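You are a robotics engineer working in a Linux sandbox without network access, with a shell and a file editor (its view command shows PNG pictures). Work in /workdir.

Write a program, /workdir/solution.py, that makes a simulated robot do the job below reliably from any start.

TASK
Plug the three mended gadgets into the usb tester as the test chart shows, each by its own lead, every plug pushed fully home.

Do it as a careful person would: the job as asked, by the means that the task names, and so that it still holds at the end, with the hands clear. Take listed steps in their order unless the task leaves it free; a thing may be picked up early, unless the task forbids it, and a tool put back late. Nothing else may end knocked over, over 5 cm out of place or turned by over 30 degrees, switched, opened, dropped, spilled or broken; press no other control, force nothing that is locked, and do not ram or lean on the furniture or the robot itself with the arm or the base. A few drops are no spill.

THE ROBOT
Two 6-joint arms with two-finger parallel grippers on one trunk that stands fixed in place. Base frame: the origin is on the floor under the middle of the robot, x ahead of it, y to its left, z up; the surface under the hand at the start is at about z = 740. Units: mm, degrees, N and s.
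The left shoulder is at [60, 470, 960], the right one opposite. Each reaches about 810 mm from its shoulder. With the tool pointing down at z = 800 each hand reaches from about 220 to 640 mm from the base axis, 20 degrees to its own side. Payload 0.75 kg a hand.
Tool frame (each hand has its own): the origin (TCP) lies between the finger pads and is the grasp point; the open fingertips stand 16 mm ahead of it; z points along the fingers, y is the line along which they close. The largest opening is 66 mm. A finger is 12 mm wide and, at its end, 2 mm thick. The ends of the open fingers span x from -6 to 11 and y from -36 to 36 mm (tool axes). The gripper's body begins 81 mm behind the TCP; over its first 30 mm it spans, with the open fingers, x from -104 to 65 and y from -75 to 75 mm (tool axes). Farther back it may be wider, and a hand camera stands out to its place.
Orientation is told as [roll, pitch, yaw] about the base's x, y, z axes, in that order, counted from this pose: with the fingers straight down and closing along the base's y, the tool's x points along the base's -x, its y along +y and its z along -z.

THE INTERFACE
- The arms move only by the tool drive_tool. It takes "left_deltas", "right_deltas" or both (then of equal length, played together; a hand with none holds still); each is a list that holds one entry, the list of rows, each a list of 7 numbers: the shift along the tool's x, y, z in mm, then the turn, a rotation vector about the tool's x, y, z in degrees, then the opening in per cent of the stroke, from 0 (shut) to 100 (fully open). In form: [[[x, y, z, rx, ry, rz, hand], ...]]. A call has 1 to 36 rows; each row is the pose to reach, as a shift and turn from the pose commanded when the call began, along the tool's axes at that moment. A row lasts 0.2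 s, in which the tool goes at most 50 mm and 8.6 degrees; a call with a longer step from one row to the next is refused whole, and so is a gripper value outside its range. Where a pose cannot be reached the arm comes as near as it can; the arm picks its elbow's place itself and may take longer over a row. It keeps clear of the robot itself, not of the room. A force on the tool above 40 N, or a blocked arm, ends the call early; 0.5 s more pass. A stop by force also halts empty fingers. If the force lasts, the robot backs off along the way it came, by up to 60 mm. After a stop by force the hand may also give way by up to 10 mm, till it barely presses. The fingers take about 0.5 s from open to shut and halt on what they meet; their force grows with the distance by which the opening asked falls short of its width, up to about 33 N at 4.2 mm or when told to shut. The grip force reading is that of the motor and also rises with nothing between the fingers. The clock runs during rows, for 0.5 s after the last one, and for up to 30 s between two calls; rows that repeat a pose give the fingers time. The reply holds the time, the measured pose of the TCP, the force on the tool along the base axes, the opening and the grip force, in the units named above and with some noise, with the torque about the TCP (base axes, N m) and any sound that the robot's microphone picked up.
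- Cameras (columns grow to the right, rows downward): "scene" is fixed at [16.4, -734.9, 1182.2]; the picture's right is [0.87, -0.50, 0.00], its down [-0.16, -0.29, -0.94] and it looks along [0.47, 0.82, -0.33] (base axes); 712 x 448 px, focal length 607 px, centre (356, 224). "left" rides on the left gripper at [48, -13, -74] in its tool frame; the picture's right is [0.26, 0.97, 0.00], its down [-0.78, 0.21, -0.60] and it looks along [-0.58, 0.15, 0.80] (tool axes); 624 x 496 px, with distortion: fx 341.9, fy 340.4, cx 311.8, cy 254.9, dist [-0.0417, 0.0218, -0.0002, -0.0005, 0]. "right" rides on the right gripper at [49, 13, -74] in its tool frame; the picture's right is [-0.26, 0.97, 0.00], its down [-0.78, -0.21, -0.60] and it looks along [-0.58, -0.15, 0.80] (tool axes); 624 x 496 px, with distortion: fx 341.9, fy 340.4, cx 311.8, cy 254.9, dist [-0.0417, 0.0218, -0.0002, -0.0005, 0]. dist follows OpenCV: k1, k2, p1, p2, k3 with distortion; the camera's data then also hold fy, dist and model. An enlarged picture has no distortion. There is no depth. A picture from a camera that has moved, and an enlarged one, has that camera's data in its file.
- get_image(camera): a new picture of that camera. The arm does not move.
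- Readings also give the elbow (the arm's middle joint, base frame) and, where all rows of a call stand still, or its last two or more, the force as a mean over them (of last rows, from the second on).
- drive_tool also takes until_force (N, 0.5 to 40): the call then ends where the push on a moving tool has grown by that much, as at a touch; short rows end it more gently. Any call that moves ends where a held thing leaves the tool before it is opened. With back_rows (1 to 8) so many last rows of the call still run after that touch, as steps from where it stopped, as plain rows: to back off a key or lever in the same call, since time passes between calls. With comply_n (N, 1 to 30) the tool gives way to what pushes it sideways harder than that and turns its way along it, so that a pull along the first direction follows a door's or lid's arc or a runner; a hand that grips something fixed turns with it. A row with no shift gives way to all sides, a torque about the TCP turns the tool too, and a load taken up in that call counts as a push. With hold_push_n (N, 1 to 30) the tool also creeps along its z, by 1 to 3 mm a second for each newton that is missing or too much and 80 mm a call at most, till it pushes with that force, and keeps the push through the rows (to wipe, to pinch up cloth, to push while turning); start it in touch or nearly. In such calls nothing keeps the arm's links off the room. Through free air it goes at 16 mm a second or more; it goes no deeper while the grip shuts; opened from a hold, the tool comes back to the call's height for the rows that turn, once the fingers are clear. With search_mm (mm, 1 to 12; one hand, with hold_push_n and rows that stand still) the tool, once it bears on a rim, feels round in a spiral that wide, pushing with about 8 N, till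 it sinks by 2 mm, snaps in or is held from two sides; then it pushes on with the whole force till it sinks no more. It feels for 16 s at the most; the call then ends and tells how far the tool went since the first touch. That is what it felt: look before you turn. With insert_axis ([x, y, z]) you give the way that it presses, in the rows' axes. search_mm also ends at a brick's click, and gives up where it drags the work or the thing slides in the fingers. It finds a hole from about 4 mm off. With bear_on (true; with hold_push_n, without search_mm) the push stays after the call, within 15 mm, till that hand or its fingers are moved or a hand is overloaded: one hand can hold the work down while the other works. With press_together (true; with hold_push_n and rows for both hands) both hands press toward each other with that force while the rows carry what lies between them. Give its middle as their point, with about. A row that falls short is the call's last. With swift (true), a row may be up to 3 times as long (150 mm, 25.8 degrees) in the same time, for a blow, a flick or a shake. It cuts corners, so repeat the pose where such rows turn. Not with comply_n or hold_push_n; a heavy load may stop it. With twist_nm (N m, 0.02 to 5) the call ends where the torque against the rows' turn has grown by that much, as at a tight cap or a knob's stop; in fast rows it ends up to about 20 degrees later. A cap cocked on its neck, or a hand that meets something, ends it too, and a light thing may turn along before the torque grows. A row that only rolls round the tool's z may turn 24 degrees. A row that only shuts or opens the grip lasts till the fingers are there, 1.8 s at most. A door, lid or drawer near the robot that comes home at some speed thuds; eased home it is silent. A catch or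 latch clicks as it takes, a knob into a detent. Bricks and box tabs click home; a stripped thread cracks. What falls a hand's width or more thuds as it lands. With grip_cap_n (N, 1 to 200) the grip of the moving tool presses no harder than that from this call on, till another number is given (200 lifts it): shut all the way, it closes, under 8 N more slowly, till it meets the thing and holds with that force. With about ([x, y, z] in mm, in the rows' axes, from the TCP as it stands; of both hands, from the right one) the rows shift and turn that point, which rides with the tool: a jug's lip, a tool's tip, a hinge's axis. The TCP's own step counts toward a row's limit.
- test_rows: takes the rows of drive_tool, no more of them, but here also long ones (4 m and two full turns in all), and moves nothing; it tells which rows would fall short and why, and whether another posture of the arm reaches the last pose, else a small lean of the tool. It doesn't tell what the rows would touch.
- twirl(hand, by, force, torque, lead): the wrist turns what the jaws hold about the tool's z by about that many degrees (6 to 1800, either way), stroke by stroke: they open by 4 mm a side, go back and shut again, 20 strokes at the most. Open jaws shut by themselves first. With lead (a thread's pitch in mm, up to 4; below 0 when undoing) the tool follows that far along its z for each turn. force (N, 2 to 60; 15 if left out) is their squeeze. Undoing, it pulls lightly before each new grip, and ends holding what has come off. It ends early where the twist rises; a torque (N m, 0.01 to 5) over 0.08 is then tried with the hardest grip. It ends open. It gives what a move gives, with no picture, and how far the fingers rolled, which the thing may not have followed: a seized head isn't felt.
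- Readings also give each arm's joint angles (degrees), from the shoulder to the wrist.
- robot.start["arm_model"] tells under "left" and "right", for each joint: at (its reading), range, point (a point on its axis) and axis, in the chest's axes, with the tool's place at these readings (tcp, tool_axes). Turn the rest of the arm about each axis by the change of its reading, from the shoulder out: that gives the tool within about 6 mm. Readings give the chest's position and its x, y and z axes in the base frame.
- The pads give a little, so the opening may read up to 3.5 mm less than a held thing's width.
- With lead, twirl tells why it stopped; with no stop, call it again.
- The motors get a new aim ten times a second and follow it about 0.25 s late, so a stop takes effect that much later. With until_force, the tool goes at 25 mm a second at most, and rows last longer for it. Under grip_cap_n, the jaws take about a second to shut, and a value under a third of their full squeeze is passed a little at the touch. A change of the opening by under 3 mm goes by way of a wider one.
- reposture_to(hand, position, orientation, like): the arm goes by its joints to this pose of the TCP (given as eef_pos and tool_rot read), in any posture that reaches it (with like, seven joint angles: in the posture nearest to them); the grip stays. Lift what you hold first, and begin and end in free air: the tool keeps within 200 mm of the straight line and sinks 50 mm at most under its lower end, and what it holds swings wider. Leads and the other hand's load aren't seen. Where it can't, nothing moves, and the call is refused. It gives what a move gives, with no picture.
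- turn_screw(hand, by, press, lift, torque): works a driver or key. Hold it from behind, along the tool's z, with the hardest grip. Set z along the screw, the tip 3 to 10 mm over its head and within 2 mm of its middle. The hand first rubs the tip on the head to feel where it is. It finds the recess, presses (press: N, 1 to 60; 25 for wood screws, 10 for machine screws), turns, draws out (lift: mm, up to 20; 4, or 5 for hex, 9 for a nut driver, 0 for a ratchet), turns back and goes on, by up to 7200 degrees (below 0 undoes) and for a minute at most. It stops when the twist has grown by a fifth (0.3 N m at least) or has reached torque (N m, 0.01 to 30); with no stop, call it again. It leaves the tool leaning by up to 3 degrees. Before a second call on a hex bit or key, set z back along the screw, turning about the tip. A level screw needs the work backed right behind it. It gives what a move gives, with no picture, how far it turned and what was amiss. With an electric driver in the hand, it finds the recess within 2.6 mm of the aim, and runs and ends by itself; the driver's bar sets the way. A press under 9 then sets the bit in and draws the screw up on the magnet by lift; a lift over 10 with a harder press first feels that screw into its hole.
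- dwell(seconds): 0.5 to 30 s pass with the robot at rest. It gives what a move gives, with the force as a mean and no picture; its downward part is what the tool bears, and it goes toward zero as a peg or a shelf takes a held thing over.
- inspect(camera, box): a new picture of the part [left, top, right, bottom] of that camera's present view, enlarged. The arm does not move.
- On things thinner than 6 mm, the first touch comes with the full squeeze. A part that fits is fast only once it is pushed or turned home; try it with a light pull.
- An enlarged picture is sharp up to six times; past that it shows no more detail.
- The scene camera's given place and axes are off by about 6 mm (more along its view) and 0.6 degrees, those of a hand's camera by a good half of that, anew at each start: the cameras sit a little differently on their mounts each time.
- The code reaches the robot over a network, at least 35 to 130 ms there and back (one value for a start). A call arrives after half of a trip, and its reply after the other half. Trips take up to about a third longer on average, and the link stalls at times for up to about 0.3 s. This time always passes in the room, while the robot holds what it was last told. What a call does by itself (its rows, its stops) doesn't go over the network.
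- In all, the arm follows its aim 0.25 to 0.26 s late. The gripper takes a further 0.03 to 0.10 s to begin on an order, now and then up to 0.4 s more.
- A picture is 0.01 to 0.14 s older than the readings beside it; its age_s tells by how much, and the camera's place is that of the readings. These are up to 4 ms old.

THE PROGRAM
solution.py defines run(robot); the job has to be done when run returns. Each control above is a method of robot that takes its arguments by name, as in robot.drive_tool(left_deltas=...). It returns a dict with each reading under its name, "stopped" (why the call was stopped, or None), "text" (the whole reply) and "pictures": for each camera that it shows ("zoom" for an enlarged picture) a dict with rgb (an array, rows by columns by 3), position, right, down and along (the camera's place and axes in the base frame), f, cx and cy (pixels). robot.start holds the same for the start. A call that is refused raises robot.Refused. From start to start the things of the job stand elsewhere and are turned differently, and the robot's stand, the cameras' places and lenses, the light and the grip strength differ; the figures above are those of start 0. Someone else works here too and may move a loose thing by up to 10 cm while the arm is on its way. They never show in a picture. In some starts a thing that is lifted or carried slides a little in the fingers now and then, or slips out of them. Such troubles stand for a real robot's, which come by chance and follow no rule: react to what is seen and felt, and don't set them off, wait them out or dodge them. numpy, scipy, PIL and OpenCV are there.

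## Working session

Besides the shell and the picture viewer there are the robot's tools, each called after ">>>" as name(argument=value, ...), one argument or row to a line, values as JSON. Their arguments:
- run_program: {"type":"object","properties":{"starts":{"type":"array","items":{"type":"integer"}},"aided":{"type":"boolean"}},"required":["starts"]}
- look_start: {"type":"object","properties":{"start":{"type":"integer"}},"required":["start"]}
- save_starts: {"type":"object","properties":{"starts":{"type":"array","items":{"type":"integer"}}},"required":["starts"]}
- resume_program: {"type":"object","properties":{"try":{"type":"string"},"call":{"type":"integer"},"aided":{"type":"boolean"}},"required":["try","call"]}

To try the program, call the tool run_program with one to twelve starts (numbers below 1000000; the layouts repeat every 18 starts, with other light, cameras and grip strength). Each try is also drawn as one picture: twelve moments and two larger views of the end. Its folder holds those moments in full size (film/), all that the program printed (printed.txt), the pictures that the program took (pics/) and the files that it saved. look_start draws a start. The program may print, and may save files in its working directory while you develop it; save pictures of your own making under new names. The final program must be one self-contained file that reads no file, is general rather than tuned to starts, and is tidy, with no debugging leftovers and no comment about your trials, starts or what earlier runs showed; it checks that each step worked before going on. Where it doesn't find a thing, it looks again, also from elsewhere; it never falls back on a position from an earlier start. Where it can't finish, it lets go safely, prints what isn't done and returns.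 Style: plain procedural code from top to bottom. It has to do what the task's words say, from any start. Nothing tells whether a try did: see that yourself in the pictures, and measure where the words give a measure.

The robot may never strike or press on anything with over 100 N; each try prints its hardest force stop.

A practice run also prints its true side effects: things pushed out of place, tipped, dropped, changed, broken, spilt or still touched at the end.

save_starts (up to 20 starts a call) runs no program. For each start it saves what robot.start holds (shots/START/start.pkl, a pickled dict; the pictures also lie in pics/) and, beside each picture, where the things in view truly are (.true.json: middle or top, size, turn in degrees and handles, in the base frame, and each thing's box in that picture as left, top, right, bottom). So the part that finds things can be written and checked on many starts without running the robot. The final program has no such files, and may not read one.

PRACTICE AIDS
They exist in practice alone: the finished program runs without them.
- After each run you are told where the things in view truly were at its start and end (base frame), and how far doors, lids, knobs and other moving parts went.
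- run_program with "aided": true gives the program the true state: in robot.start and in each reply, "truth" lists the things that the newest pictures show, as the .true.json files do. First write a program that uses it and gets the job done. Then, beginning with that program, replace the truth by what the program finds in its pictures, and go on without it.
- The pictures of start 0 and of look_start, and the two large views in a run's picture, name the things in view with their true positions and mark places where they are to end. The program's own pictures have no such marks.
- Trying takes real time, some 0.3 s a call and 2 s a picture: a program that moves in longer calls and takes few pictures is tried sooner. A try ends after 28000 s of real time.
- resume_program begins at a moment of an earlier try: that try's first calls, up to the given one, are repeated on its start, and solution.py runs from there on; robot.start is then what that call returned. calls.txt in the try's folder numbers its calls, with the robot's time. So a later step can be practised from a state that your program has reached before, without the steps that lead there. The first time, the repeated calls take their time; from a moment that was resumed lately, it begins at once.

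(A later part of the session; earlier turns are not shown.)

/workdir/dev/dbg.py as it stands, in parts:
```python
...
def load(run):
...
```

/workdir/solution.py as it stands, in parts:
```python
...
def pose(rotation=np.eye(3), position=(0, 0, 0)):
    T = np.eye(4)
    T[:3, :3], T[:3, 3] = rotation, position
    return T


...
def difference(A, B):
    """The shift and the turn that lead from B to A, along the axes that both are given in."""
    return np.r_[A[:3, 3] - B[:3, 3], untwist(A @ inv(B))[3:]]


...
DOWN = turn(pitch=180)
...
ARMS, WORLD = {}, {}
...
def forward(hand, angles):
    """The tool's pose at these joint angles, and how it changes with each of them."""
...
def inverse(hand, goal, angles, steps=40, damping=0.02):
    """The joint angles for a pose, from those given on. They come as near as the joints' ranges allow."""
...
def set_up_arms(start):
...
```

```bash
cd /workdir && sed -n 840,1240p solution.py
```

```text
        raise Trouble(f'no hand reaches {socket}')
    return grasp


def crowding(view, P):
    """How much of the place that a plug at P and the fingers round it need is seen to be other than bare board."""
    points = apply(view['board'] @ P, [(x, y, -4) for x in range(-10, 31, 4) for y in range(-20, 21, 4)])
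    pixels = project(view, points)
    return (sample(view['free'], pixels) * (1 - sample(view['materials'][..., BOARD], pixels)) + 0.1 *
            (1 - sample(view['free'], pixels))).mean()


def relay(view, colour, socket, P):
    """A hand, a grasp and a place to move a plug to, so that it can be plugged in from there; or None."""
    kind = SOCKETS[socket][2]
    others = [T[:3, 3] for name, T in WORLD['plugs'].items() if name != (colour, kind)]
    far_end = [T[:3, 3] for name, T in WORLD['plugs'].items() if name[0] == colour and name[1] != kind]
    slack = [max(300, norm(apply(P, [-24, 0, 0]) - end)) for end in far_end]
    places = [lying(kind, x, y, yaw) for x in (-140, -115, -90, -65, -40) for y in range(-220, 221, 20)
              for yaw in (-90, -45, 0, 45, 90)]
    places = [Q for Q in places if norm(Q[:2, 3] - P[:2, 3]) > 15 and all(norm(Q[:3, 3] - o) > 45 for o in others)
              and all(norm(apply(Q, [-24, 0, 0]) - end) <= length for end, length in zip(far_end, slack))]
    places.sort(key=lambda Q: norm(Q[:2, 3] - P[:2, 3]) + abs(heading(inv(P) @ Q)) + 500 * crowding(view, Q))
    grasps = [(strain(hand, P @ G, OPEN) + abs(pitch - 25) / 15 + 2 * backward + abs(along), hand, G)
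              for hand in HANDS for backward in (False, True) for pitch in (30, 15, 0, -15) for along in (0, -8, 8)
              for G in [shift(along) @ grasp_on(kind, pitch, backward)]]
    grasps = sorted((g for g in grasps if np.isfinite(g[0])), key=lambda g: g[0])
    for spare in (25, 10):
        takers = [hand for hand in HANDS if wrist_distance(hand, seat(socket) @ grasp_on(kind, 40)) < LONGEST_REACH]
        for _, hand, G in grasps:
            for Q in places:
                near = min(wrist_distance(taker, Q @ grasp_on(kind, 30)) for taker in takers) if takers else np.inf
                if max(near, wrist_distance(hand, Q @ G)) < LONGEST_REACH - spare \
                        and np.isfinite(strain(hand, Q @ G, OPEN)) and direct_grasp(socket, Q):
                    return hand, G, Q
    return None


# ---------------------------------------------------------------- steps of the job

def parking(hand):
    return shift(300, 380 * SIDE[hand], 1000) @ DOWN


def park(robot, hand):
    goal = inv(WORLD['board']) @ parking(hand)
    if norm(where(hand)[:3, 3] - goal[:3, 3]) > 30:
        move(robot, hand, [shift(z=max(0, 130 - where(hand)[2, 3])) @ where(hand), goal], opening=66)


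def go_to(robot, hand, goals, **options):
    """Parks the other hand, then takes this one over the things and through these poses."""
    park(robot, HANDS[hand == 'left'])
    rise = shift(z=max(0, 110 - where(hand)[2, 3])) @ where(hand)
    return move(robot, hand, ([rise] if where(hand)[2, 3] < 95 else []) + goals, **options)


def hides(view, front, back):
    """Whether a plug at one point of the board frame covers another point in the view."""
    eye = inv(view['board'])[:3, 3]
    return norm(np.cross(unit(back - eye), front - eye)) < 18


def look_down(robot, x, y, height=130):
    """Looks at a place on the board with the nearer hand and notes the loose plugs in the view."""
    goal = shift(x, y, height) @ DOWN
    hand = min(HANDS, key=lambda h: wrist_distance(h, goal))
    while wrist_distance(hand, goal) > 560:
        toward = apply(inv(WORLD['board']), ARMS[hand]['points'][1]) - goal[:3, 3]
        goal = shift(*10 * unit(toward[:2])) @ goal
    go_to(robot, hand, [goal], opening=66, rest=1)
    view = look(robot, hand)
    if ARMS[hand]['mount share'] < 0.8:
        calibrate_mount(hand, view)
    view['plugs'] = {}
    for colour, sockets in CHART.items():
        seated = [seat(s)[:3, 3] for s in sockets if s in WORLD['done']]
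        kinds = [SOCKETS[s][2] for s in sockets if s not in WORLD['done']]
        for score, kind, P in plugs_in_view(view, colour, kinds) if kinds else []:
            if (colour, kind) not in view['plugs'] and not any(hides(view, point, P[:3, 3]) for point in seated):
                view['plugs'][colour, kind] = (score, P)
                if score > 0.62:
                    WORLD['plugs'][colour, kind] = P
    return view


def survey(robot):
    """Finds the board, with the hands' cameras if the scene camera doesn't show it, and the plugs on it."""
    if not find_board(robot.start['pictures']['scene']) \
            and not any(find_board(take_picture(robot, camera)) for camera in ('scene', *HANDS)):
        for hand in HANDS:
            drive(robot, hand, [parking(hand)], rest=2)
        if not any(find_board(take_picture(robot, camera)) for camera in ('scene', *HANDS)):
            raise Trouble("the work board isn't to be seen")
    for hand in HANDS:
        locate_hand(hand, hand_view(hand, take_picture(robot, hand)))
    for y in (150, -150):
        try:
            look_down(robot, -90, y, 150)
        except Trouble as trouble:
            print(trouble)


def find_plug(robot, colour, kind):
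    """Looks for a loose plug, first where it was last seen, then all over the board. Gives the view and its pose."""
    spots = [(x, y) for x in (-50, -125, 15) for y in (170, -170, 0)]
    if (colour, kind) in WORLD['plugs']:
        last = WORLD['plugs'][colour, kind][:2, 3]
        spots = [last] + sorted(spots, key=lambda spot: norm(spot - last))
    best = (0, None, None)
    for count, spot in enumerate(spots):
        view = look_down(robot, *spot)
        if (colour, kind) in view['plugs']:
            best = max(best, (*view['plugs'][colour, kind], view), key=lambda option: option[0])
        if best[0] > 0.62 - 0.03 * count:
            WORLD['plugs'][colour, kind] = best[1]
            return best[2], best[1]
    raise Trouble(f"the {colour} {kind} plug isn't to be seen")


def check_hold(hand, kind):
    if not -2.8 < ARMS[hand]['gap'] - PLUGS[kind][0] < 0.8:
        raise Trouble(f"the {hand} hand doesn't hold the plug")


def see_held(robot, hand, colour, kind, held, also=()):
    """Looks closely at the held plug and at further points. Gives the plug's pose in the tool frame and the view."""
    check_hold(hand, kind)
    view = look(robot, hand)
    close = look_closely(robot, hand, view, [*apply(where(hand) @ held, [(-25, 0, -3), (23, 0, 3)]), *also])
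    seen = held_plug(view, close, hand, colour, kind, held)
    if seen is None:
        raise Trouble(f"the {colour} {kind} plug doesn't sit right in the fingers")
    return seen, close


def lower_onto(robot, hand, goal, bias):
    """Lowers the open fingers to a grasp, again and again till they are where they should be. Gives what is left."""
    for _ in range(5):
        approach(robot, hand, goal, (0, 0, 14), bias, 5)
        miss = difference(where(hand), goal)
        if abs(miss[2]) < 1.2 and norm(miss[:2]) < 2.2:
            break
        bias = np.clip(bias - 0.7 * miss, -9, 9)
    return miss


def pick_up(robot, hand, colour, kind, P, G):
    """Grips a plug that lies at P, higher up if the fingers catch a lead too. Gives its pose in the tool frame."""
    go_to(robot, hand, [shift(z=90) @ P @ G, shift(z=50) @ P @ G], opening=OPEN)
    move(robot, hand, [shift(z=22) @ P @ G], speed=10, rest=2)
    bias = 0.5 * difference(shift(z=22) @ P @ G, where(hand))
    for higher in (0, 4):
        view = look(robot, hand)
        poses = around(P, range(-6, 7, 2), range(-12, 13, 4))
        score, P = best_plug(view, colour, colour_map(view, colour), kind, poses)
        if score < 0.4:
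            raise Trouble(f"the {colour} {kind} plug doesn't lie where it was seen")
        miss = lower_onto(robot, hand, shift(z=higher) @ lying(kind, *P[:2, 3], heading(P)) @ G, bias)
        grip(robot, hand, 0)
        if higher or ARMS[hand]['gap'] < PLUGS[kind][0] + 0.8:
            break
        grip(robot, hand, OPEN)
        move(robot, hand, [shift(z=22) @ P @ G], speed=10, rest=2)
    held = inv(G) @ shift((G @ inv(where(hand)) @ P)[0, 3], 0, -miss[2] - higher)
    return see_held(robot, hand, colour, kind, held)[0]


def carry(robot, hand, kind, held, goals):
    """Lifts the held plug and takes it over the other leads through these poses of the plug."""
    now = where(hand) @ held
    over = [shift(min(0, -30 - T[0, 3]), 0, CARRY_Z - T[2, 3]) @ T for T in (now @ shift(-8), goals[0])]
    move(robot, hand, [T @ inv(held) for T in over + goals], speed=20)
    check_hold(hand, kind)
    look(robot, hand)


def let_go(robot, hand):
    grip(robot, hand, ARMS[hand]['gap'] + 13)
    move(robot, hand, [where(hand) @ shift(z=-12), shift(-10, 0, 45) @ where(hand)], speed=12)


def put_down(robot, hand, kind, held, Q):
    """Lays the held plug on the board at the pose Q."""
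    carry(robot, hand, kind, held, [shift(z=25) @ Q])
    move(robot, hand, [Q @ inv(held)], speed=5, rest=2)
    let_go(robot, hand)


def force_on(hand, reading):
    """The force on the tool along the board's axes."""
    return np.dot(reading.get(hand + '_mean force', reading[hand + '_contact_force']), WORLD['board'][:3, :3])


def push_on(robot, hand, kind, force):
    """Pushes one step farther toward the devices, a short one near the end. Gives the new force."""
    check_hold(hand, kind)
    step = WORLD['board'][:3, 0] * (1.3 if WORLD['snapped'] or norm(force) > HARDEST_PUSH - 5 else 2.5)
    return force_on(hand, drive(robot, hand, [shift(*step) @ ARMS[hand]['command']], speed=1.3, rest=2))


def push_home(robot, hand, kind, tip, friction):
    """Pushes till the plug slides off, won't go on or snaps in, and after a snap on to its stop."""
    begin, force = (where(hand) @ tip)[:3, 3], friction
    for _ in range(18):
        at = (where(hand) @ tip)[:3, 3]
        depth, aside = at[0] - FRONT - PLAY, norm(at[1:] - begin[1:])
        if WORLD['snapped'] or friction[0] - force[0] > np.clip(9 + 3 * depth, 9, 20) or norm(force) > HARDEST_PUSH \
                or depth > PLUGS[kind][2] + 6 or aside > 3 + max(depth, 0):
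            break
        force = push_on(robot, hand, kind, force)
    at_snap = force
    for _ in range(6):
        if WORLD['snapped'] and at_snap[0] - force[0] < 4 and norm(force) < HARDEST_PUSH - 2:
            force = push_on(robot, hand, kind, force)
    relax(robot, hand)


def face_socket(robot, hand, colour, socket, held, bias):
    """Holds the plug before its socket and looks at both, from farther back if plug or fingers hide the mouth.

    Gives the plug's pose in the tool frame, the mouth's pose and the bias that the arm needs here.
    """
    kind = SOCKETS[socket][2]
    for step in range(3):
        goal = shift(-PLUGS[kind][2] - 15 - 3 * step, -SIDE[hand] * step, -1.5 * step) @ seat(socket) @ inv(held)
        for _ in range(3):
            approach(robot, hand, goal, (-15, 0, 0), bias, 3)
            miss = difference(where(hand), goal)
            bias = bias - miss
            if norm(miss[1:3]) < 2:
                break
        held, close = see_held(robot, hand, colour, kind, held, apply(seat(socket), [(HALF_BODY, 0, 4)]))
        if np.isinf(strain(hand, seat(socket) @ inv(held), PLUGS[kind][0], room=0.5)):
            raise Trouble(f'the {colour} {kind} plug has slid too far in the fingers')
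        mouth = socket_in_view(close, socket)
        if mouth is not None:
            return held, mouth, bias
    raise Trouble("the socket's mouth isn't to be seen")


def plug_in(robot, hand, colour, socket, held):
    """Aims the held plug at its socket by the hand's camera, feels for the mouth and pushes the plug home.

    A push makes the tip slide down and toward the other arm, so it's aimed a little above and beside the mouth.
    """
    kind, bias = SOCKETS[socket][2], np.zeros(6)
    carry(robot, hand, kind, held, [seat(socket) @ shift(-PLUGS[kind][2] - 34)])
    for beside, above in ((0.5, 0.4), (0.8, 0.4), (0.5, 1.1), (0.5, -0.3), (-0.1, 0.4)):
        held, mouth, bias = face_socket(robot, hand, colour, socket, held, bias)
        tip, aim = held @ shift(HALF_BODY + PLUGS[kind][2]), shift(0, SIDE[hand] * beside, above) @ mouth
        for _ in range(6):
            reading = approach(robot, hand, shift(3) @ aim @ inv(tip), (-16, 0, 0), bias, 3)
            check_hold(hand, kind)
            look(robot, hand)
            miss = difference(where(hand) @ tip, aim)
            if WORLD['snapped'] or miss[0] > 3.5 or abs(miss[1:3]).max() < 0.7:
                break
            bias[1:] -= 0.7 * miss[1:]
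        push_home(robot, hand, kind, tip, force_on(hand, reading))
        if WORLD['snapped']:
            return
    raise Trouble(f"the {colour} {kind} plug doesn't go into its socket")


def check_socket(robot, colour, socket):
    """Looks at a socket, which no longer counts as done if it's empty. Gives the pose of the plug in it, or None."""
    hand, G = socket_grasp(socket)
    above = shift(-40, 0, 45) @ seat(socket) @ G
    if norm(difference(where(hand), above)) < 50:
        move(robot, hand, [above], opening=OPEN, rest=1)
    else:
        go_to(robot, hand, [shift(z=30) @ above, above], opening=OPEN, rest=1)
    view = look(robot, hand)
    P = plug_in_socket(view, colour, socket)
    if P is None and socket in WORLD['done']:
        close = look_closely(robot, hand, view, apply(seat(socket), [(HALF_BODY, 0, 0)]))
        if socket_in_view(close, socket) is not None:
            WORLD['done'].discard(socket)
    return P


def press_home(robot, socket, P):
    """Grips a plug that sticks in its socket at P and pushes it on."""
    kind, (hand, G) = SOCKETS[socket][2], socket_grasp(socket)
    upright = shift(*P[:3, 3])
    move(robot, hand, [shift(z=25) @ upright @ G], speed=15)
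    lower_onto(robot, hand, upright @ G, np.zeros(6))
    friction = force_on(hand, grip(robot, hand, 0)) - [4, 0, 0]
    push_home(robot, hand, kind, inv(where(hand)) @ upright @ shift(HALF_BODY + PLUGS[kind][2]), friction)


def free_hands(robot, lay_down=True):
    """Opens a hand that is shut. A plug that it holds is first laid down, well clear of the devices."""
    for hand in HANDS:
        if ARMS[hand]['opening'] == 0:
            tool = where(hand)
            if lay_down and ARMS[hand]['gap'] > 3 and tool[2, 3] > 28:
                back = shift(min(0, -50 - tool[0, 3])) @ tool
                move(robot, hand, [back, shift(z=21 - tool[2, 3]) @ back], speed=10, rest=2)
            let_go(robot, hand)


def fetch(robot, colour, socket):
    """Takes a loose plug to its socket, by way of a better place on the board if no hand can do it in one go."""
    kind = SOCKETS[socket][2]
    for _ in range(3):
        view, P = find_plug(robot, colour, kind)
        P = lying(kind, *P[:2, 3], heading(P))
        direct = direct_grasp(socket, P)
        if direct:
            hand, G = direct
            held = pick_up(robot, hand, colour, kind, P, G)
            WORLD['tried'].add(socket)
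            return plug_in(robot, hand, colour, socket, held)
        plan = relay(view, colour, socket, P)
        if not plan:
            break
        hand, G, Q = plan
        put_down(robot, hand, kind, pick_up(robot, hand, colour, kind, P, G), Q)
        WORLD['plugs'][colour, kind] = Q
    raise Trouble(f'no hand gets the {colour} {kind} plug to its socket')


def connect(robot, colour, socket):
    """Gets a lead's plug home in a socket, beginning anew after each trouble."""
    for _ in range(5):
        WORLD['snapped'] = False
        try:
            free_hands(robot)
            sticking = check_socket(robot, colour, socket) if socket in WORLD['tried'] else None
            if sticking is None:
                fetch(robot, colour, socket)
            else:
                press_home(robot, socket, sticking)
        except Trouble as trouble:
            print(f'{colour} lead to {socket}: {trouble}')
        if WORLD['snapped']:
            WORLD['done'].add(socket)
            WORLD['plugs'][colour, SOCKETS[socket][2]] = seat(socket)
            return free_hands(robot, lay_down=False)


def check_all(robot):
    """Looks at each socket. If more plugs were heard to come loose than are missing, presses them till all is well."""
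    for pressing in (False, True):
        for colour, socket in sorted(ENDS, key=lambda end: -SOCKETS[end[1]][1]):
            if socket not in WORLD['done'] or pressing and WORLD['latched'] >= len(WORLD['done']):
                continue
            WORLD['snapped'] = False
            try:
                P = check_socket(robot, colour, socket)
                if pressing and P is not None:
                    press_home(robot, socket, P)
            except Trouble as trouble:
                print(f'checking {socket}: {trouble}')
            free_hands(robot, lay_down=False)


def connect_all(robot):
    """Connects the leads as the chart shows, checks them and connects again what isn't home."""
    for _ in range(3):
        for colour, socket in ENDS:
            if socket not in WORLD['done']:
                connect(robot, colour, socket)
        free_hands(robot)
        check_all(robot)
        if len(WORLD['done']) == len(ENDS):
            return


def clear_hands(robot):
    """Lets go of everything and parks both hands, going on if an arm is stopped on its way."""
    for _ in range(3):
        try:
            free_hands(robot)
            for hand in HANDS:
                park(robot, hand)
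            return
        except (Trouble, robot.Refused) as trouble:
            print(trouble)


def run(robot):
    set_up_arms(robot.start)
    WORLD.update(plugs={}, tried=set(), done=set(), snapped=False, latched=0)
    try:
        survey(robot)
        connect_all(robot)
    except (Trouble, robot.Refused) as trouble:
        print(trouble)
    if 'board' in WORLD:
        clear_hands(robot)
    missing = [f'{colour} lead to {s}' for colour, s in ENDS if s not in WORLD['done']]
    print('Not done: ' + ', '.join(missing) if missing else 'All six plugs are home.')
```

View /workdir/runs/015_start110/film.png

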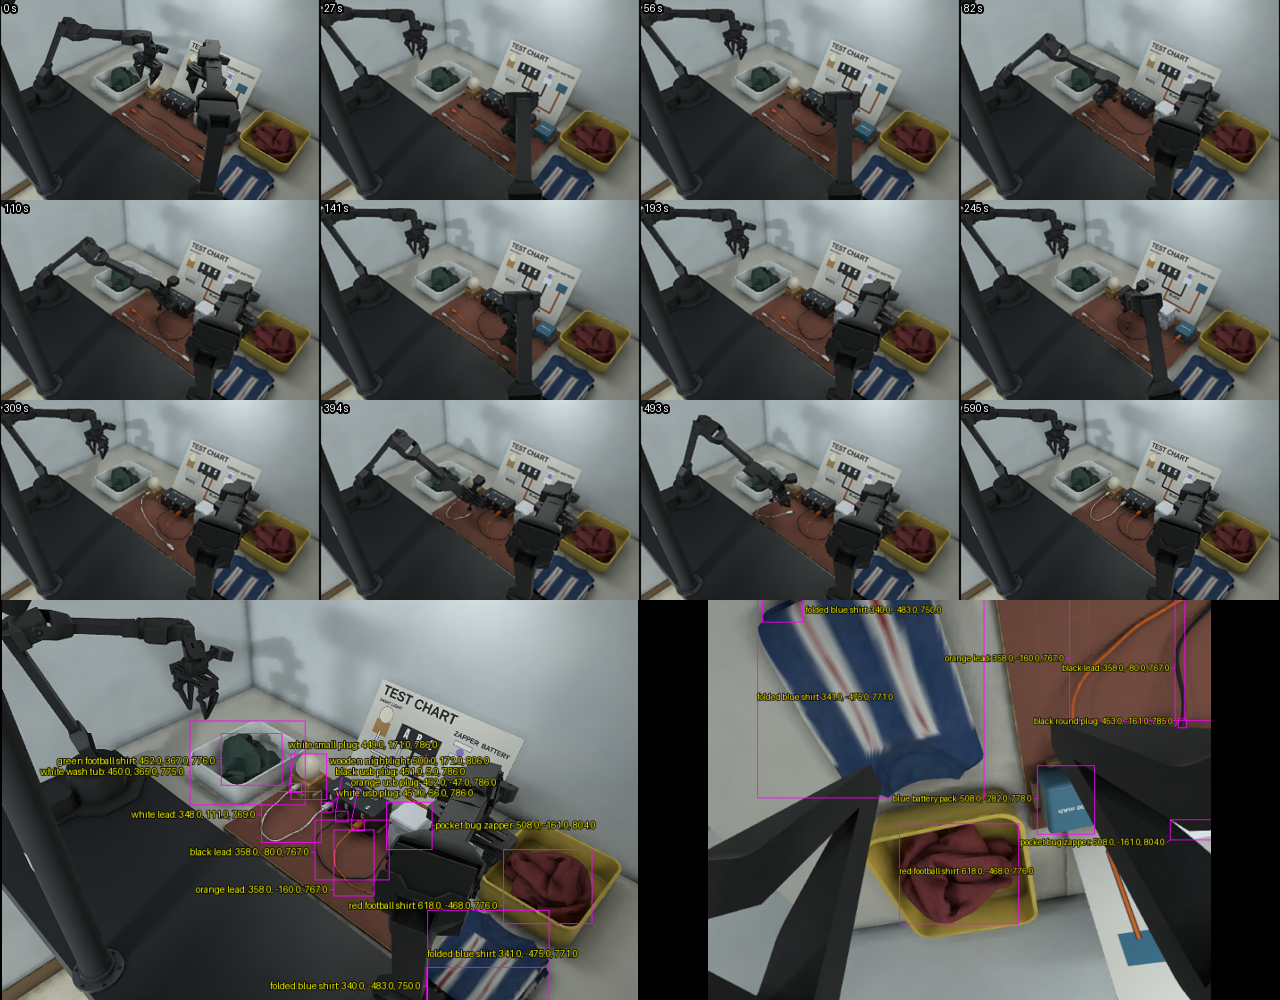

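```bash
cd /workdir && wc -l runs/015_start110/calls.txt && awk '{print substr($0,1,200)}' runs/015_start110/calls.txt | sed -n '1,10p' && grep -n -i -E 'stop|limit' runs/015_start110/calls.txt | cut -c1-300; ls runs/015_start110/pics | wc -l; ls runs/015_start110/pics | tail -30
```

```text
274 runs/015_start110/calls.txt
1 3.1 s get_image
2 4.9 s get_image
3 8.8 s drive_tool
4 10.4 s drive_tool
5 10.5 s get_image
6 15.1 s drive_tool
7 17.3 s drive_tool
8 17.4 s get_image
9 20.5 s drive_tool
10 20.6 s get_image
182
271_left.json
271_left.png
275_left.json
275_left.png
279_left.json
279_left.png
280_zoom.json
280_zoom.png
282_left.json
282_left.png
284_left.json
284_left.png
285_zoom.json
285_zoom.png
287_left.json
287_left.png
290_left.json
290_left.png
304_left.json
304_left.png
307_left.json
307_left.png
309_left.json
309_left.png
312_right.json
312_right.png
314_right.json
314_right.png
317_right.json
317_right.png
```

```bash
cd /workdir && sed -n '195,274p' runs/015_start110/calls.txt | tr '\n' ';' ; echo; ls runs/015_start110/pics/*.png | xargs -n1 basename | tr '\n' ' '; cat dev/mont.py
```

```text
195 402.3 s drive_tool;196 404.8 s drive_tool;197 404.8 s get_image;198 412.9 s drive_tool;199 415.5 s drive_tool;200 415.5 s get_image;201 417.6 s drive_tool;202 417.7 s get_image;203 419.8 s drive_tool;204 419.8 s get_image;205 422.5 s drive_tool;206 422.6 s get_image;207 427.5 s drive_tool;208 433.3 s drive_tool;209 435.1 s drive_tool;210 435.1 s get_image;211 438.4 s drive_tool;212 440.0 s drive_tool;213 440.0 s get_image;214 440.6 s inspect;215 445.4 s drive_tool;216 445.4 s get_image;217 448.3 s drive_tool;218 451.1 s drive_tool;219 453.1 s drive_tool;220 455.3 s drive_tool;221 455.4 s get_image;222 457.7 s drive_tool;223 458.9 s drive_tool;224 458.9 s get_image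;225 467.2 s drive_tool;226 475.0 s drive_tool;227 476.9 s drive_tool;228 482.0 s drive_tool;229 482.0 s get_image;230 489.4 s drive_tool;231 489.4 s get_image;232 492.8 s drive_tool;233 494.6 s drive_tool;234 494.6 s get_image;235 497.8 s drive_tool;236 501.8 s drive_tool;237 503.4 s drive_tool;238 503.4 s get_image;239 503.9 s inspect;240 507.7 s drive_tool;241 507.8 s get_image;242 511.6 s drive_tool;243 511.7 s get_image;244 512.2 s inspect;245 516.1 s drive_tool;246 516.2 s get_image;247 527.3 s drive_tool;248 527.3 s get_image;249 535.0 s drive_tool;250 536.4 s drive_tool;251 537.7 s drive_tool;252 539.1 s drive_tool;253 540.5 s drive_tool;254 541.8 s drive_tool;255 543.2 s drive_tool;256 544.3 s drive_tool;257 545.5 s drive_tool;258 546.9 s drive_tool;259 548.4 s drive_tool;260 550.2 s drive_tool;261 552.9 s drive_tool;262 552.9 s get_image;263 557.0 s drive_tool;264 557.0 s get_image;265 563.5 s drive_tool;266 563.5 s get_image;267 572.5 s drive_tool;268 576.3 s drive_tool;269 576.4 s get_image;270 583.9 s drive_tool;271 584.0 s get_image;272 587.1 s drive_tool;273 587.1 s get_image;274 590.1 s drive_tool;
000_left.png 000_right.png 000_scene.png 001_left.png 002_right.png 006_left.png 010_right.png 013_right.png 017_right.png 022_right.png 023_zoom.png 026_right.png 028_right.png 029_zoom.png 032_right.png 035_right.png 051_left.png 055_left.png 059_left.png 060_zoom.png 063_left.png 065_left.png 066_zoom.png 069_left.png 072_left.png 091_right.png 095_right.png 101_right.png 102_zoom.png 104_right.png 107_right.png 108_zoom.png 110_right.png 113_right.png 125_left.png 130_right.png 134_right.png 135_zoom.png 137_right.png 141_right.png 142_zoom.png 144_right.png 162_left.png 166_left.png 169_left.png 170_zoom.png 172_left.png 175_left.png 176_zoom.png 178_left.png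 180_left.png 183_left.png 196_right.png 199_right.png 204_right.png 205_zoom.png 207_right.png 212_right.png 217_left.png 221_left.png 222_zoom.png 225_left.png 227_left.png 228_zoom.png 234_left.png 238_right.png 240_right.png 242_right.png 244_right.png 248_left.png 252_left.png 253_zoom.png 255_left.png 260_left.png 263_left.png 269_left.png 271_left.png 275_left.png 279_left.png 280_zoom.png 282_left.png 284_left.png 285_zoom.png 287_left.png 290_left.png 304_left.png 307_left.png 309_left.png 312_right.png 314_right.png 317_right.png import sys,cv2,numpy as np
# mont.py out cols [scale] files...  (hand pictures turned upright)
def mont(ims,cols,labels=None):
    H=max(i.shape[0] for i in ims); W=max(i.shape[1] for i in ims)
    rows=(len(ims)+cols-1)//cols
    out=np.zeros((rows*H,cols*W,3),np.uint8)
    for k,i in enumerate(ims):
        i=np.ascontiguousarray(i)
        if labels: cv2.putText(i,labels[k],(4,16),0,0.5,(0,255,0),1,cv2.LINE_AA)
        out[k//cols*H:k//cols*H+i.shape[0],k%cols*W:k%cols*W+i.shape[1]]=i
    return out
if __name__=='__main__':
    out,cols,sc=sys.argv[1],int(sys.argv[2]),float(sys.argv[3]); fs=sys.argv[4:]
    ims=[]
    for f in fs:
        i=cv2.imread(f)
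        if 'scene' not in f and 'film' not in f: i=i[::-1,::-1]
        ims.append(cv2.resize(i,None,fx=sc,fy=sc,interpolation=cv2.INTER_AREA))
    cv2.imwrite(out,mont(ims,cols,[f.split('/')[-1][:-4] for f in fs]))
```

```bash
cd /workdir && P=runs/015_start110/pics; python3 dev/mont.py v/m110.png 4 0.6 $P/244_right.png $P/248_left.png $P/252_left.png $P/253_zoom.png $P/255_left.png $P/260_left.png $P/263_left.png $P/269_left.png $P/271_left.png $P/275_left.png $P/279_left.png $P/280_zoom.png $P/304_left.png $P/312_right.png $P/314_right.png $P/317_right.png; python3 - <<'E'
import json
for n in ['248_left','252_left','255_left','260_left','263_left','269_left','271_left','275_left','279_left']:
    j=json.load(open(f'/workdir/runs/015_start110/pics/{n}.json')); print(n,j['position'],j['along'])
E
```

```text
248_left [428.9, 73.7, 854.8] [-0.7337, -0.2181, -0.6436]
252_left [423.9, 69.2, 831.4] [-0.7345, -0.2051, -0.6468]
255_left [407.4, 25.9, 858.1] [-0.4622, 0.5804, -0.6704]
260_left [401.7, 50.8, 956.0] [-0.4648, 0.3226, -0.8246]
263_left [372.9, 45.1, 949.4] [-0.214, 0.3578, -0.9089]
269_left [320.3, 43.4, 881.8] [0.908, 0.1557, -0.3891]
271_left [319.4, 65.6, 954.1] [0.5897, 0.1656, -0.7905]
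275_left [291.3, 108.1, 834.4] [0.847, -0.3461, -0.4035]
279_left [290.5, 105.5, 813.2] [0.8466, -0.3542, -0.3972]
```

View /workdir/v/m110.png

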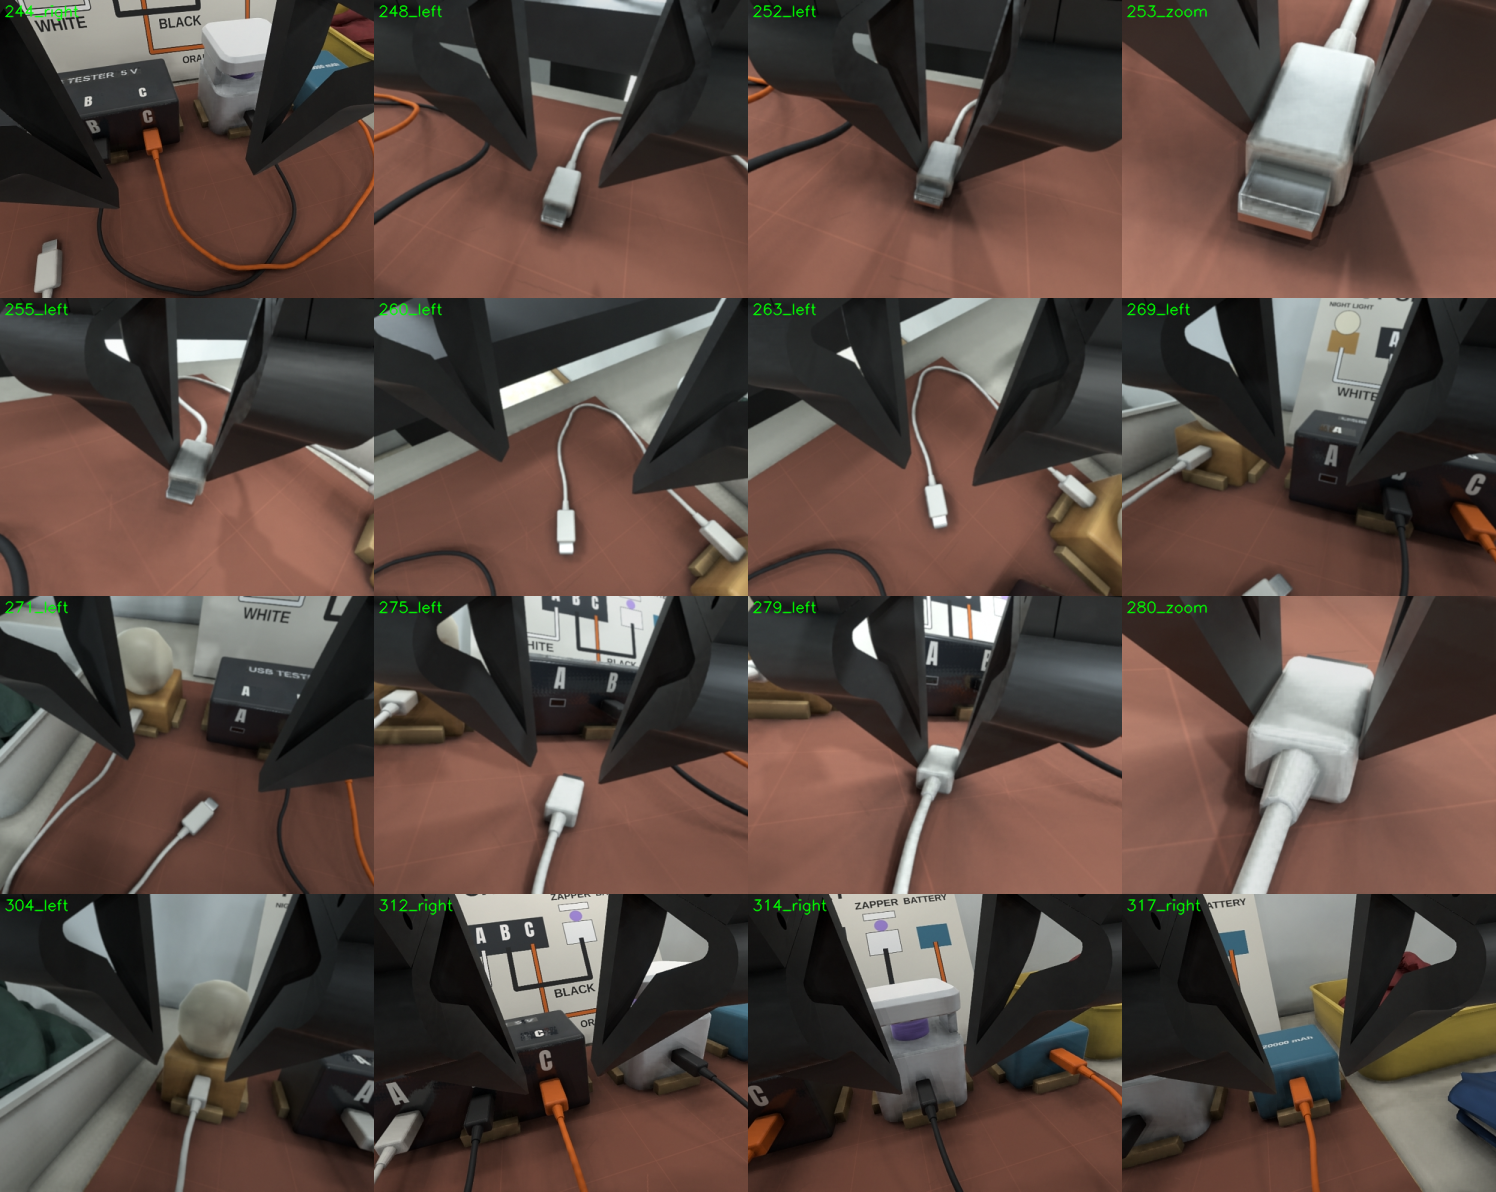

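```bash
cd /workdir && ls shots | tr '\n' ' '; cat build.sh; ls dev; cat > dev/y1.py <<'E'
import sys, json, pickle, glob, numpy as np
sys.path.insert(0,'/workdir')
import solution as S
from solution import *
np.set_printoptions(precision=1,suppress=True,linewidth=160)
start=pickle.load(open('/workdir/shots/2/start.pkl','rb'))
S.set_up_arms(start)
print(ARMS['left']['range'], ARMS['left']['zero'])
def cam(n):
    j=json.load(open(f'/workdir/runs/015_start110/pics/{n}.json'))
    return pose(Rotation.from_matrix(np.c_[j['right'],j['down'],j['along']]).as_matrix(), j['position'])
ang=ARMS['left']['zero']
for n in ['217_left','221_left','225_left','227_left','234_left','248_left','252_left','255_left','260_left','263_left','269_left','271_left']:
    T=cam(n)@inv(ARMS['left']['given mount'])
    sols=[]
    for j6 in (-150,-90,0,90,150):
        a=ARMS['left']['zero'].copy(); a[5]=j6
        a=inverse('left',T,a,200)
        m=difference(forward('left',a)[0],T)
        if norm(m)<1 and not any(abs(a-b).max()<1 for b in sols): sols.append(a)
    print(n,T[:3,3],Rotation.from_matrix((T@inv(DOWN))[:3,:3]).as_euler('xyz',degrees=True),sols)
E
python3 dev/y1.py
```

```text
0 1 10 11 12 13 14 15 16 17 2 3 4 5 6 7 8 9 #!/bin/bash
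# build.sh            -> clean solution.py (lines tagged #DEV removed)
# build.sh files...   -> dev solution.py with those files appended ; dev/core.py keeps the #DEV lines, with mute notes
cd /workdir; (cat src/[a-z]_*.py; printf '\ndef note(*a): pass\ndef brief(T): return untwist(T)\ndef check(*a): pass\n') > dev/core.py
if [ $# = 0 ]; then cat src/[a-z]_*.py | grep -v '#DEV$' > solution.py; else cat src/[a-z]_*.py "$@" > solution.py; fi
python3 -m py_compile solution.py
base0.py
clean_1.py
col.py
core.py
dbg.py
e1.py
e2.py
e3.py
faults.py
faults2.py
hook.py
jumps.py
lint.py
looks.pkl
mont.py
pokes.py
poses.pkl
stat.py
sumlog.sh
t1.py
t10.py
t11.py
t12.py
t13.py
t14.py
t15.py
t16.py
t17.py
t2.py
t3.py
t4.py
t5.py
t6.py
t7.py
t8.py
t9.py
u1.py
u2.py
u3.py
u4.py
u5.py
u6.py
u7.py
u8.py
v1.py
v2.py
v3.py
v4.py
v5.py
v6.py
v7.py
v8.py
vis0.py
w1.py
w2.py
w3.py
w4.py
w5.py
w6.py
w7.py
x1.py
x10.py
x11.py
x12.py
x2.py
x3.py
x4.py
x5.py
x6.py
x7.py
x8.py
x9.py
[[-175. -104.    2. -175. -105. -175.]
 [ 175.   70.  178.  175.  126.  175.]] [60.6 18.  65.3  0.  98.1 60.3]
217_left [ 344.3 -151.3  792. ] [ -0.2 -34.4 -86.4] [array([ 61.4,  62.4,  44.9,  20.8,  42.9, -36.7])]
221_left [ 349.9 -164.5  772.3] [  0.1 -35.3 -85.2] [array([ 61.7,  68.5,  36.9,  19.5,  43.3, -34.1])]
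225_left [407.9  47.5 798.7] [ -3.1 -42.    1. ] [array([ 62.7,  41.2,  90.5, -60.5,  41.3, 107.5])]
227_left [426.3  49.8 798.6] [ -3.2 -42.1   1.1] [array([ 60.6,  42.2,  88.5, -60.1,  40.4, 105.2])]
234_left [405.4  55.1 845.7] [ -1.  -31.    1.3] [array([ 59.6,  35.3,  85.5, -36.3,  48.2,  82.7])]
248_left [365.   56.2 793.4] [  -0.7  -13.9 -174.2] [array([  49.4,   49.8,   64. ,   11.3,   75.1, -128.7])]
252_left [360.   52.8 769.7] [  -0.4  -13.6 -175.6] [array([  50.1,   51.9,   64.8,   11.3,   71.9, -129.9])]
255_left [369.3  77.8 794.7] [-11.9 -12.7 129.7] [array([  55.9,   50.6,   62.7,  -10.7,   80.6, -172.7])]
260_left [363.5  78.9 879.1] [ -2.4   1.6 133. ] [array([  53.2,   31.9,   78.5,   -2.7,   68.2, -172.9])]
263_left [357.5  75.5 865.7] [-10.5  10.5 120.2] [array([  57. ,   27.3,   90.7,  -12.7,   51.7, -174.8])]
269_left [400.9  55.5 842.8] [ -0.8 -31.3   0.8] [array([ 60.2,  35.2,  86.5, -37.2,  47.7,  83.7])]
271_left [369.5  78.6 880. ] [ 0.1 -1.2  1.1] [array([52.1, 33.1, 76.2, -1. , 70.1, 53.5])]
```

```bash
cd /workdir && wc -l src/*.py && cat dev/hook.py && cat dev/faults.py dev/faults2.py dev/sumlog.sh && grep -n '#DEV' src/*.py | cut -c1-220
```

```text
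   79 src/a_head.py
  314 src/b_vision.py
  153 src/c_arms.py
  247 src/d_look.py
   92 src/e_plan.py
  374 src/f_job.py
 1259 total


# ---- development hooks
import pickle, time, copy, traceback
np.set_printoptions(suppress=True, linewidth=220, precision=2)
LOG = []
_f = open('log.txt', 'w')
def note(*a):
    print(f'[{len(LOG)}]', *[round(x, 2) if isinstance(x, float) else x for x in a], file=_f, flush=True)
def state():
    return copy.deepcopy({'arms': ARMS, 'world': {k: v for k, v in WORLD.items()}})
class Proxy:
    def __init__(s, robot): s.robot = robot; s.start = robot.start; s.Refused = robot.Refused; s.truth = robot.start.get('truth'); s.last = robot.start; s.B = None
    def __getattr__(s, name):
        def call(**kw):
            before = state()
            r = getattr(s.robot, name)(**kw)
            q = dict(r); q['pictures'] = {k: {a: b for a, b in p.items() if a != 'rgb'} for k, p in r.get('pictures', {}).items()}
            LOG.append((name, kw, q, before))
            if r.get('truth'): s.truth = r['truth']
            if 'left_eef_pos' in r: s.last = r
            if r.get('stopped') or r.get('heard', 'snap') != 'snap': note('TEXT', r.get('stopped'), r.get('heard'))
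            return r
        return call
def dump(robot):
    pickle.dump({'start': robot.start, 'log': LOG}, open('log.pkl', 'wb'))
def true_thing(robot, name):
    t = [t for t in robot.truth if t['name'] == name]
    return t[0] if t else None
def true_board(robot):
    b = [t for t in robot.start['truth'] if t['name'] == 'brown work board'][0]
    return shift(*b['centre'][:2], 752) @ turn(yaw=b['yaw'] + 90)
def brief(T):
    return np.r_[T[:3, 3], Rotation.from_matrix(T[:3, :3]).as_euler('xyz', degrees=True)]
def status(robot, hand, goal=None, tag=''):
    r = robot.last
    note(tag, 'at', brief(where(hand) @ DOWN), 'miss', difference(where(hand), goal) if goal is not None else '', 'F', r[hand + '_contact_force'], 'gap', r[hand + '_finger_gap'], r[hand + '_finger_force'], 't', r['t'])
def zoom_at(robot, hand, view, point, z):
    u, v = project(view, np.array(point))
    w, h = 312 / z, 248 / z
    u, v = np.clip(u, w, 624 - w), np.clip(v, h, 496 - h)
    return make_view(robot.inspect(camera=hand, box=[int(u - w), int(v - h), int(u + w), int(v + h)])['pictures']['zoom'])
def check(robot, colour, kind):
    t = true_thing(robot, f'{colour} {kind} plug') if robot.truth else None
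    if not t: return ''
    b = true_thing(robot, 'brown work board')
    if b: robot.B = shift(*b['centre'][:2], 752) @ turn(yaw=b['yaw'] + 90)
    return f"truth {apply(inv(robot.B), t['centre']).round(0)} {(t['yaw'] + 90 - heading(robot.B) + 180) % 360 - 180:.0f} tilt {t['tilt']} {t['foot_top_z']}"
def dev_zoom(robot, hand, view, held):
    if ZOOMS: zoom_at(robot, hand, view, apply(inv(ARMS[hand]['mount']) @ held, [0, 0, 0]), 3)
ZOOMS = False
trial = run
def run(robot):
    robot = Proxy(robot); t0 = time.time(); c0 = time.process_time()
    try: trial(robot)
    except Exception: note(traceback.format_exc()); print(traceback.format_exc())
    note('END', robot.last['t'], time.time() - t0, time.process_time() - c0)
    dump(robot)

# ---- development: drops at random moments
_drive = drive
FAULT = {'left': 4, 'rng': None}
def drive(robot, hand, commands, opening=None, speed=35, rest=0):
    arm = ARMS[hand]
    if FAULT['rng'] is None: FAULT['rng'] = np.random.default_rng(int(abs(robot.start['left_eef_pos'][0] * 10 + robot.start['right_eef_pos'][1] * 1000)))
    rng = FAULT['rng']
    if FAULT['left'] and arm['opening'] == 0 and opening is None and arm['gap'] > 3 and commands and rng.random() < {20: .3, 3: .07, 1.3: .05}.get(speed, 0):
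        FAULT['left'] -= 1
        k = rng.integers(1, len(commands)) if len(commands) > 1 else 0
        before = commands[k - 1] if k else arm['command']
        r = _drive(robot, hand, commands[:k] + [before @ twist(untwist(inv(before) @ commands[k]) * rng.random())], None, speed, 1)
        if 'snap' in str(r.get('heard')): return r
        note('FAULT', speed, brief(where(hand) @ DOWN))
        _drive(robot, hand, [], arm['gap'] + 8, rest=6)
        if speed != 1.3: _drive(robot, hand, [], 0, rest=4)
        else:
            _drive(robot, hand, [arm['command'] @ shift(z=-25)], speed=8, rest=1); _drive(robot, hand, [], 0, rest=4)
        raise Trouble('fake slip')
    return _drive(robot, hand, commands, opening, speed, rest)

# ---- development: pulls a seated plug part of the way or all the way out again
_free_hands = free_hands
PULL = {'done': False}
def free_hands(robot, lay_down=True):
    seed = int(abs(robot.start['left_eef_pos'][0] * 10 + robot.start['right_eef_pos'][1] * 1000))
    count, far = (2, 4, 6)[seed % 3], (seed // 3) % 2
    for hand in HANDS:
        if not lay_down and not PULL['done'] and len(WORLD['done']) == count and ARMS[hand]['opening'] == 0:
            PULL['done'] = True
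            for k in range(20):
                r = drive(robot, hand, [shift(*-1.5 * WORLD['board'][:3, 0]) @ ARMS[hand]['command']], speed=1.3, rest=2)
                if 'pop' in str(r.get('heard')): break
            relax(robot, hand)
            if far: move(robot, hand, [shift(-25) @ where(hand)], speed=5)
            note('PULLED', count, far, k, brief(where(hand) @ DOWN))
    return _free_hands(robot, lay_down)
#!/bin/bash
# compact view of a run's log
for r in "$@"; do echo "== $r"; grep -v -E "  look (left|right)|  saw " runs/$r/log.txt | sed 's/  */ /g; s/ tilt 90//; s/\[ /[/g; s/ \]/]/g' | cut -c1-190; done
src/b_vision.py:313:        result.update(points=points, hits=hits, doubt=np.sqrt(np.diag(inv(certainty))))  #DEV
src/c_arms.py:135:        note('MISS', hand, miss)  #DEV
src/d_look.py:50:    view['fit'] = best  #DEV
src/d_look.py:82:    view['fit'] = dict(best, jump=jump(best) * far)  #DEV
src/d_look.py:110:            note('  look', hand, round(view['fit']['share'], 2), round(view['fit']['count']), 'jump', round(view['fit']['jump'], 1))  #DEV
src/d_look.py:112:        note('  LOOK FAILED', hand, view['fit']['share'])  #DEV
src/d_look.py:137:    view['fingers'] = found  #DEV
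src/d_look.py:226:    close['held'] = found  #DEV
src/d_look.py:235:    close['hole'] = found  #DEV
src/d_look.py:246:    note('  in socket', socket, float(score), P is not None and untwist(inv(seat(socket)) @ P))  #DEV
src/f_job.py:39:        note('  mount', hand, view['fingers']['share'], ARMS[hand]['mount'][:3, 3] - ARMS[hand]['given mount'][:3, 3])  #DEV
src/f_job.py:45:            note('  saw', colour, kind, float(score), brief(P), check(robot, colour, kind))  #DEV
src/f_job.py:98:    note('  held', ARMS[hand]['gap'], round(close['held']['share'], 2), 'slip', brief(inv(held) @ ARMS[hand]['mount'] @ close['held']['pose']))  #DEV
src/f_job.py:109:        note('  down', miss)  #DEV
src/f_job.py:125:        note('  close', float(score), P is not None and brief(P), check(robot, colour, kind), 'bias', bias)  #DEV
src/f_job.py:132:        note('  WIDE', ARMS[hand]['gap'])  #DEV
src/f_job.py:178:        note('  push', at, round(friction[0] - force[0], 1), WORLD['snapped'] and 'snap', round(norm(force)))  #DEV
src/f_job.py:187:            note('  more', (where(hand) @ tip)[:3, 3], round(friction[0] - force[0], 1), round(norm(force)))  #DEV
src/f_job.py:209:        note('  standoff', socket, 'mouth', (inv(close['board']) @ close['hole']['pose'])[:3, 3] - seat(socket)[:3, 3] - [14, 0, 0], round(close['hole']['share'], 2), 'bias', bias, 'step', step)  #DEV
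src/f_job.py:230:            note('  poke', difference(where(hand) @ tip, mouth), force_on(hand, reading).round())  #DEV
src/f_job.py:287:            note('DIRECT', colour, socket, hand, brief(G @ DOWN)[4], wrist_distance(hand, P @ G), wrist_distance(hand, seat(socket) @ G))  #DEV
src/f_job.py:295:        note('RELAY', colour, socket, hand, brief(G @ DOWN), brief(Q))  #DEV
src/f_job.py:314:            note('TROUBLE', trouble)  #DEV
src/f_job.py:318:            note('DONE', colour, socket, robot.last['t'])  #DEV
src/f_job.py:335:                note('TROUBLE', trouble)  #DEV
```

```bash
cd /workdir && for s in 105 108; do cat runs/015_start$s/printed.txt; ls runs/015_start$s/pics/*.png | xargs -n1 basename | tr '\n' ' '; echo; done
```

```text
orange lead to battery: the orange small plug has slid too far in the fingers
All six plugs are home.
000_left.png 000_right.png 000_scene.png 001_left.png 002_right.png 007_left.png 011_right.png 013_right.png 017_right.png 021_right.png 022_zoom.png 025_right.png 027_right.png 028_zoom.png 031_right.png 034_right.png 051_left.png 055_left.png 059_left.png 060_zoom.png 063_left.png 065_left.png 066_zoom.png 070_left.png 073_left.png 093_right.png 097_right.png 102_right.png 103_zoom.png 105_right.png 108_right.png 109_zoom.png 112_right.png 114_right.png 132_right.png 133_zoom.png 139_right.png 141_right.png 144_right.png 148_right.png 149_zoom.png 151_right.png 153_right.png 154_zoom.png 157_right.png 159_right.png 161_right.png 176_left.png 180_right.png 184_right.png 185_zoom.png 187_right.png 191_right.png 192_zoom.png 194_right.png 197_right.png 200_right.png 217_left.png 221_left.png 224_left.png 225_zoom.png 227_left.png 231_left.png 232_zoom.png 234_left.png 236_left.png 238_left.png 241_left.png 258_right.png 261_right.png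 264_right.png 265_zoom.png 267_right.png 273_right.png 277_left.png 280_left.png 281_zoom.png 283_left.png 286_left.png 287_zoom.png 289_left.png 291_left.png 293_left.png 309_left.png 311_left.png 313_left.png 317_right.png 319_right.png 321_right.png 
black lead to port B: the black usb plug has slid too far in the fingers
black lead to port B: the black usb plug has slid too far in the fingers
All six plugs are home.
000_left.png 000_right.png 000_scene.png 001_left.png 003_right.png 007_left.png 011_right.png 014_right.png 018_right.png 028_right.png 029_zoom.png 032_right.png 034_right.png 035_zoom.png 038_right.png 041_right.png 060_left.png 064_left.png 069_left.png 070_zoom.png 073_left.png 080_left.png 083_left.png 088_left.png 089_zoom.png 092_left.png 096_left.png 097_zoom.png 103_left.png 105_left.png 109_left.png 114_left.png 115_zoom.png 117_left.png 121_left.png 122_zoom.png 128_left.png 130_left.png 135_right.png 139_right.png 140_zoom.png 143_right.png 147_right.png 148_zoom.png 150_right.png 166_left.png 168_left.png 170_left.png 172_left.png 176_right.png 178_right.png 181_right.png 185_right.png 186_zoom.png 188_right.png 192_right.png 193_zoom.png 195_right.png 197_right.png 208_left.png 213_right.png 217_right.png 218_zoom.png 220_right.png 224_right.png 225_zoom.png 227_right.png 228_zoom.png 231_right.png 233_right.png 248_left.png 252_left.png 256_left.png 257_zoom.png 259_left.png 262_left.png 263_zoom.png 266_left.png 279_right.png 282_right.png 285_right.png 286_zoom.png 288_right.png 294_right.png 298_left.png 301_left.png 302_zoom.png 304_left.png 306_left.png 307_zoom.png 310_left.png 312_left.png 314_left.png 328_left.png 330_left.png 332_left.png 336_right.png 338_right.png 340_right.png 
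```

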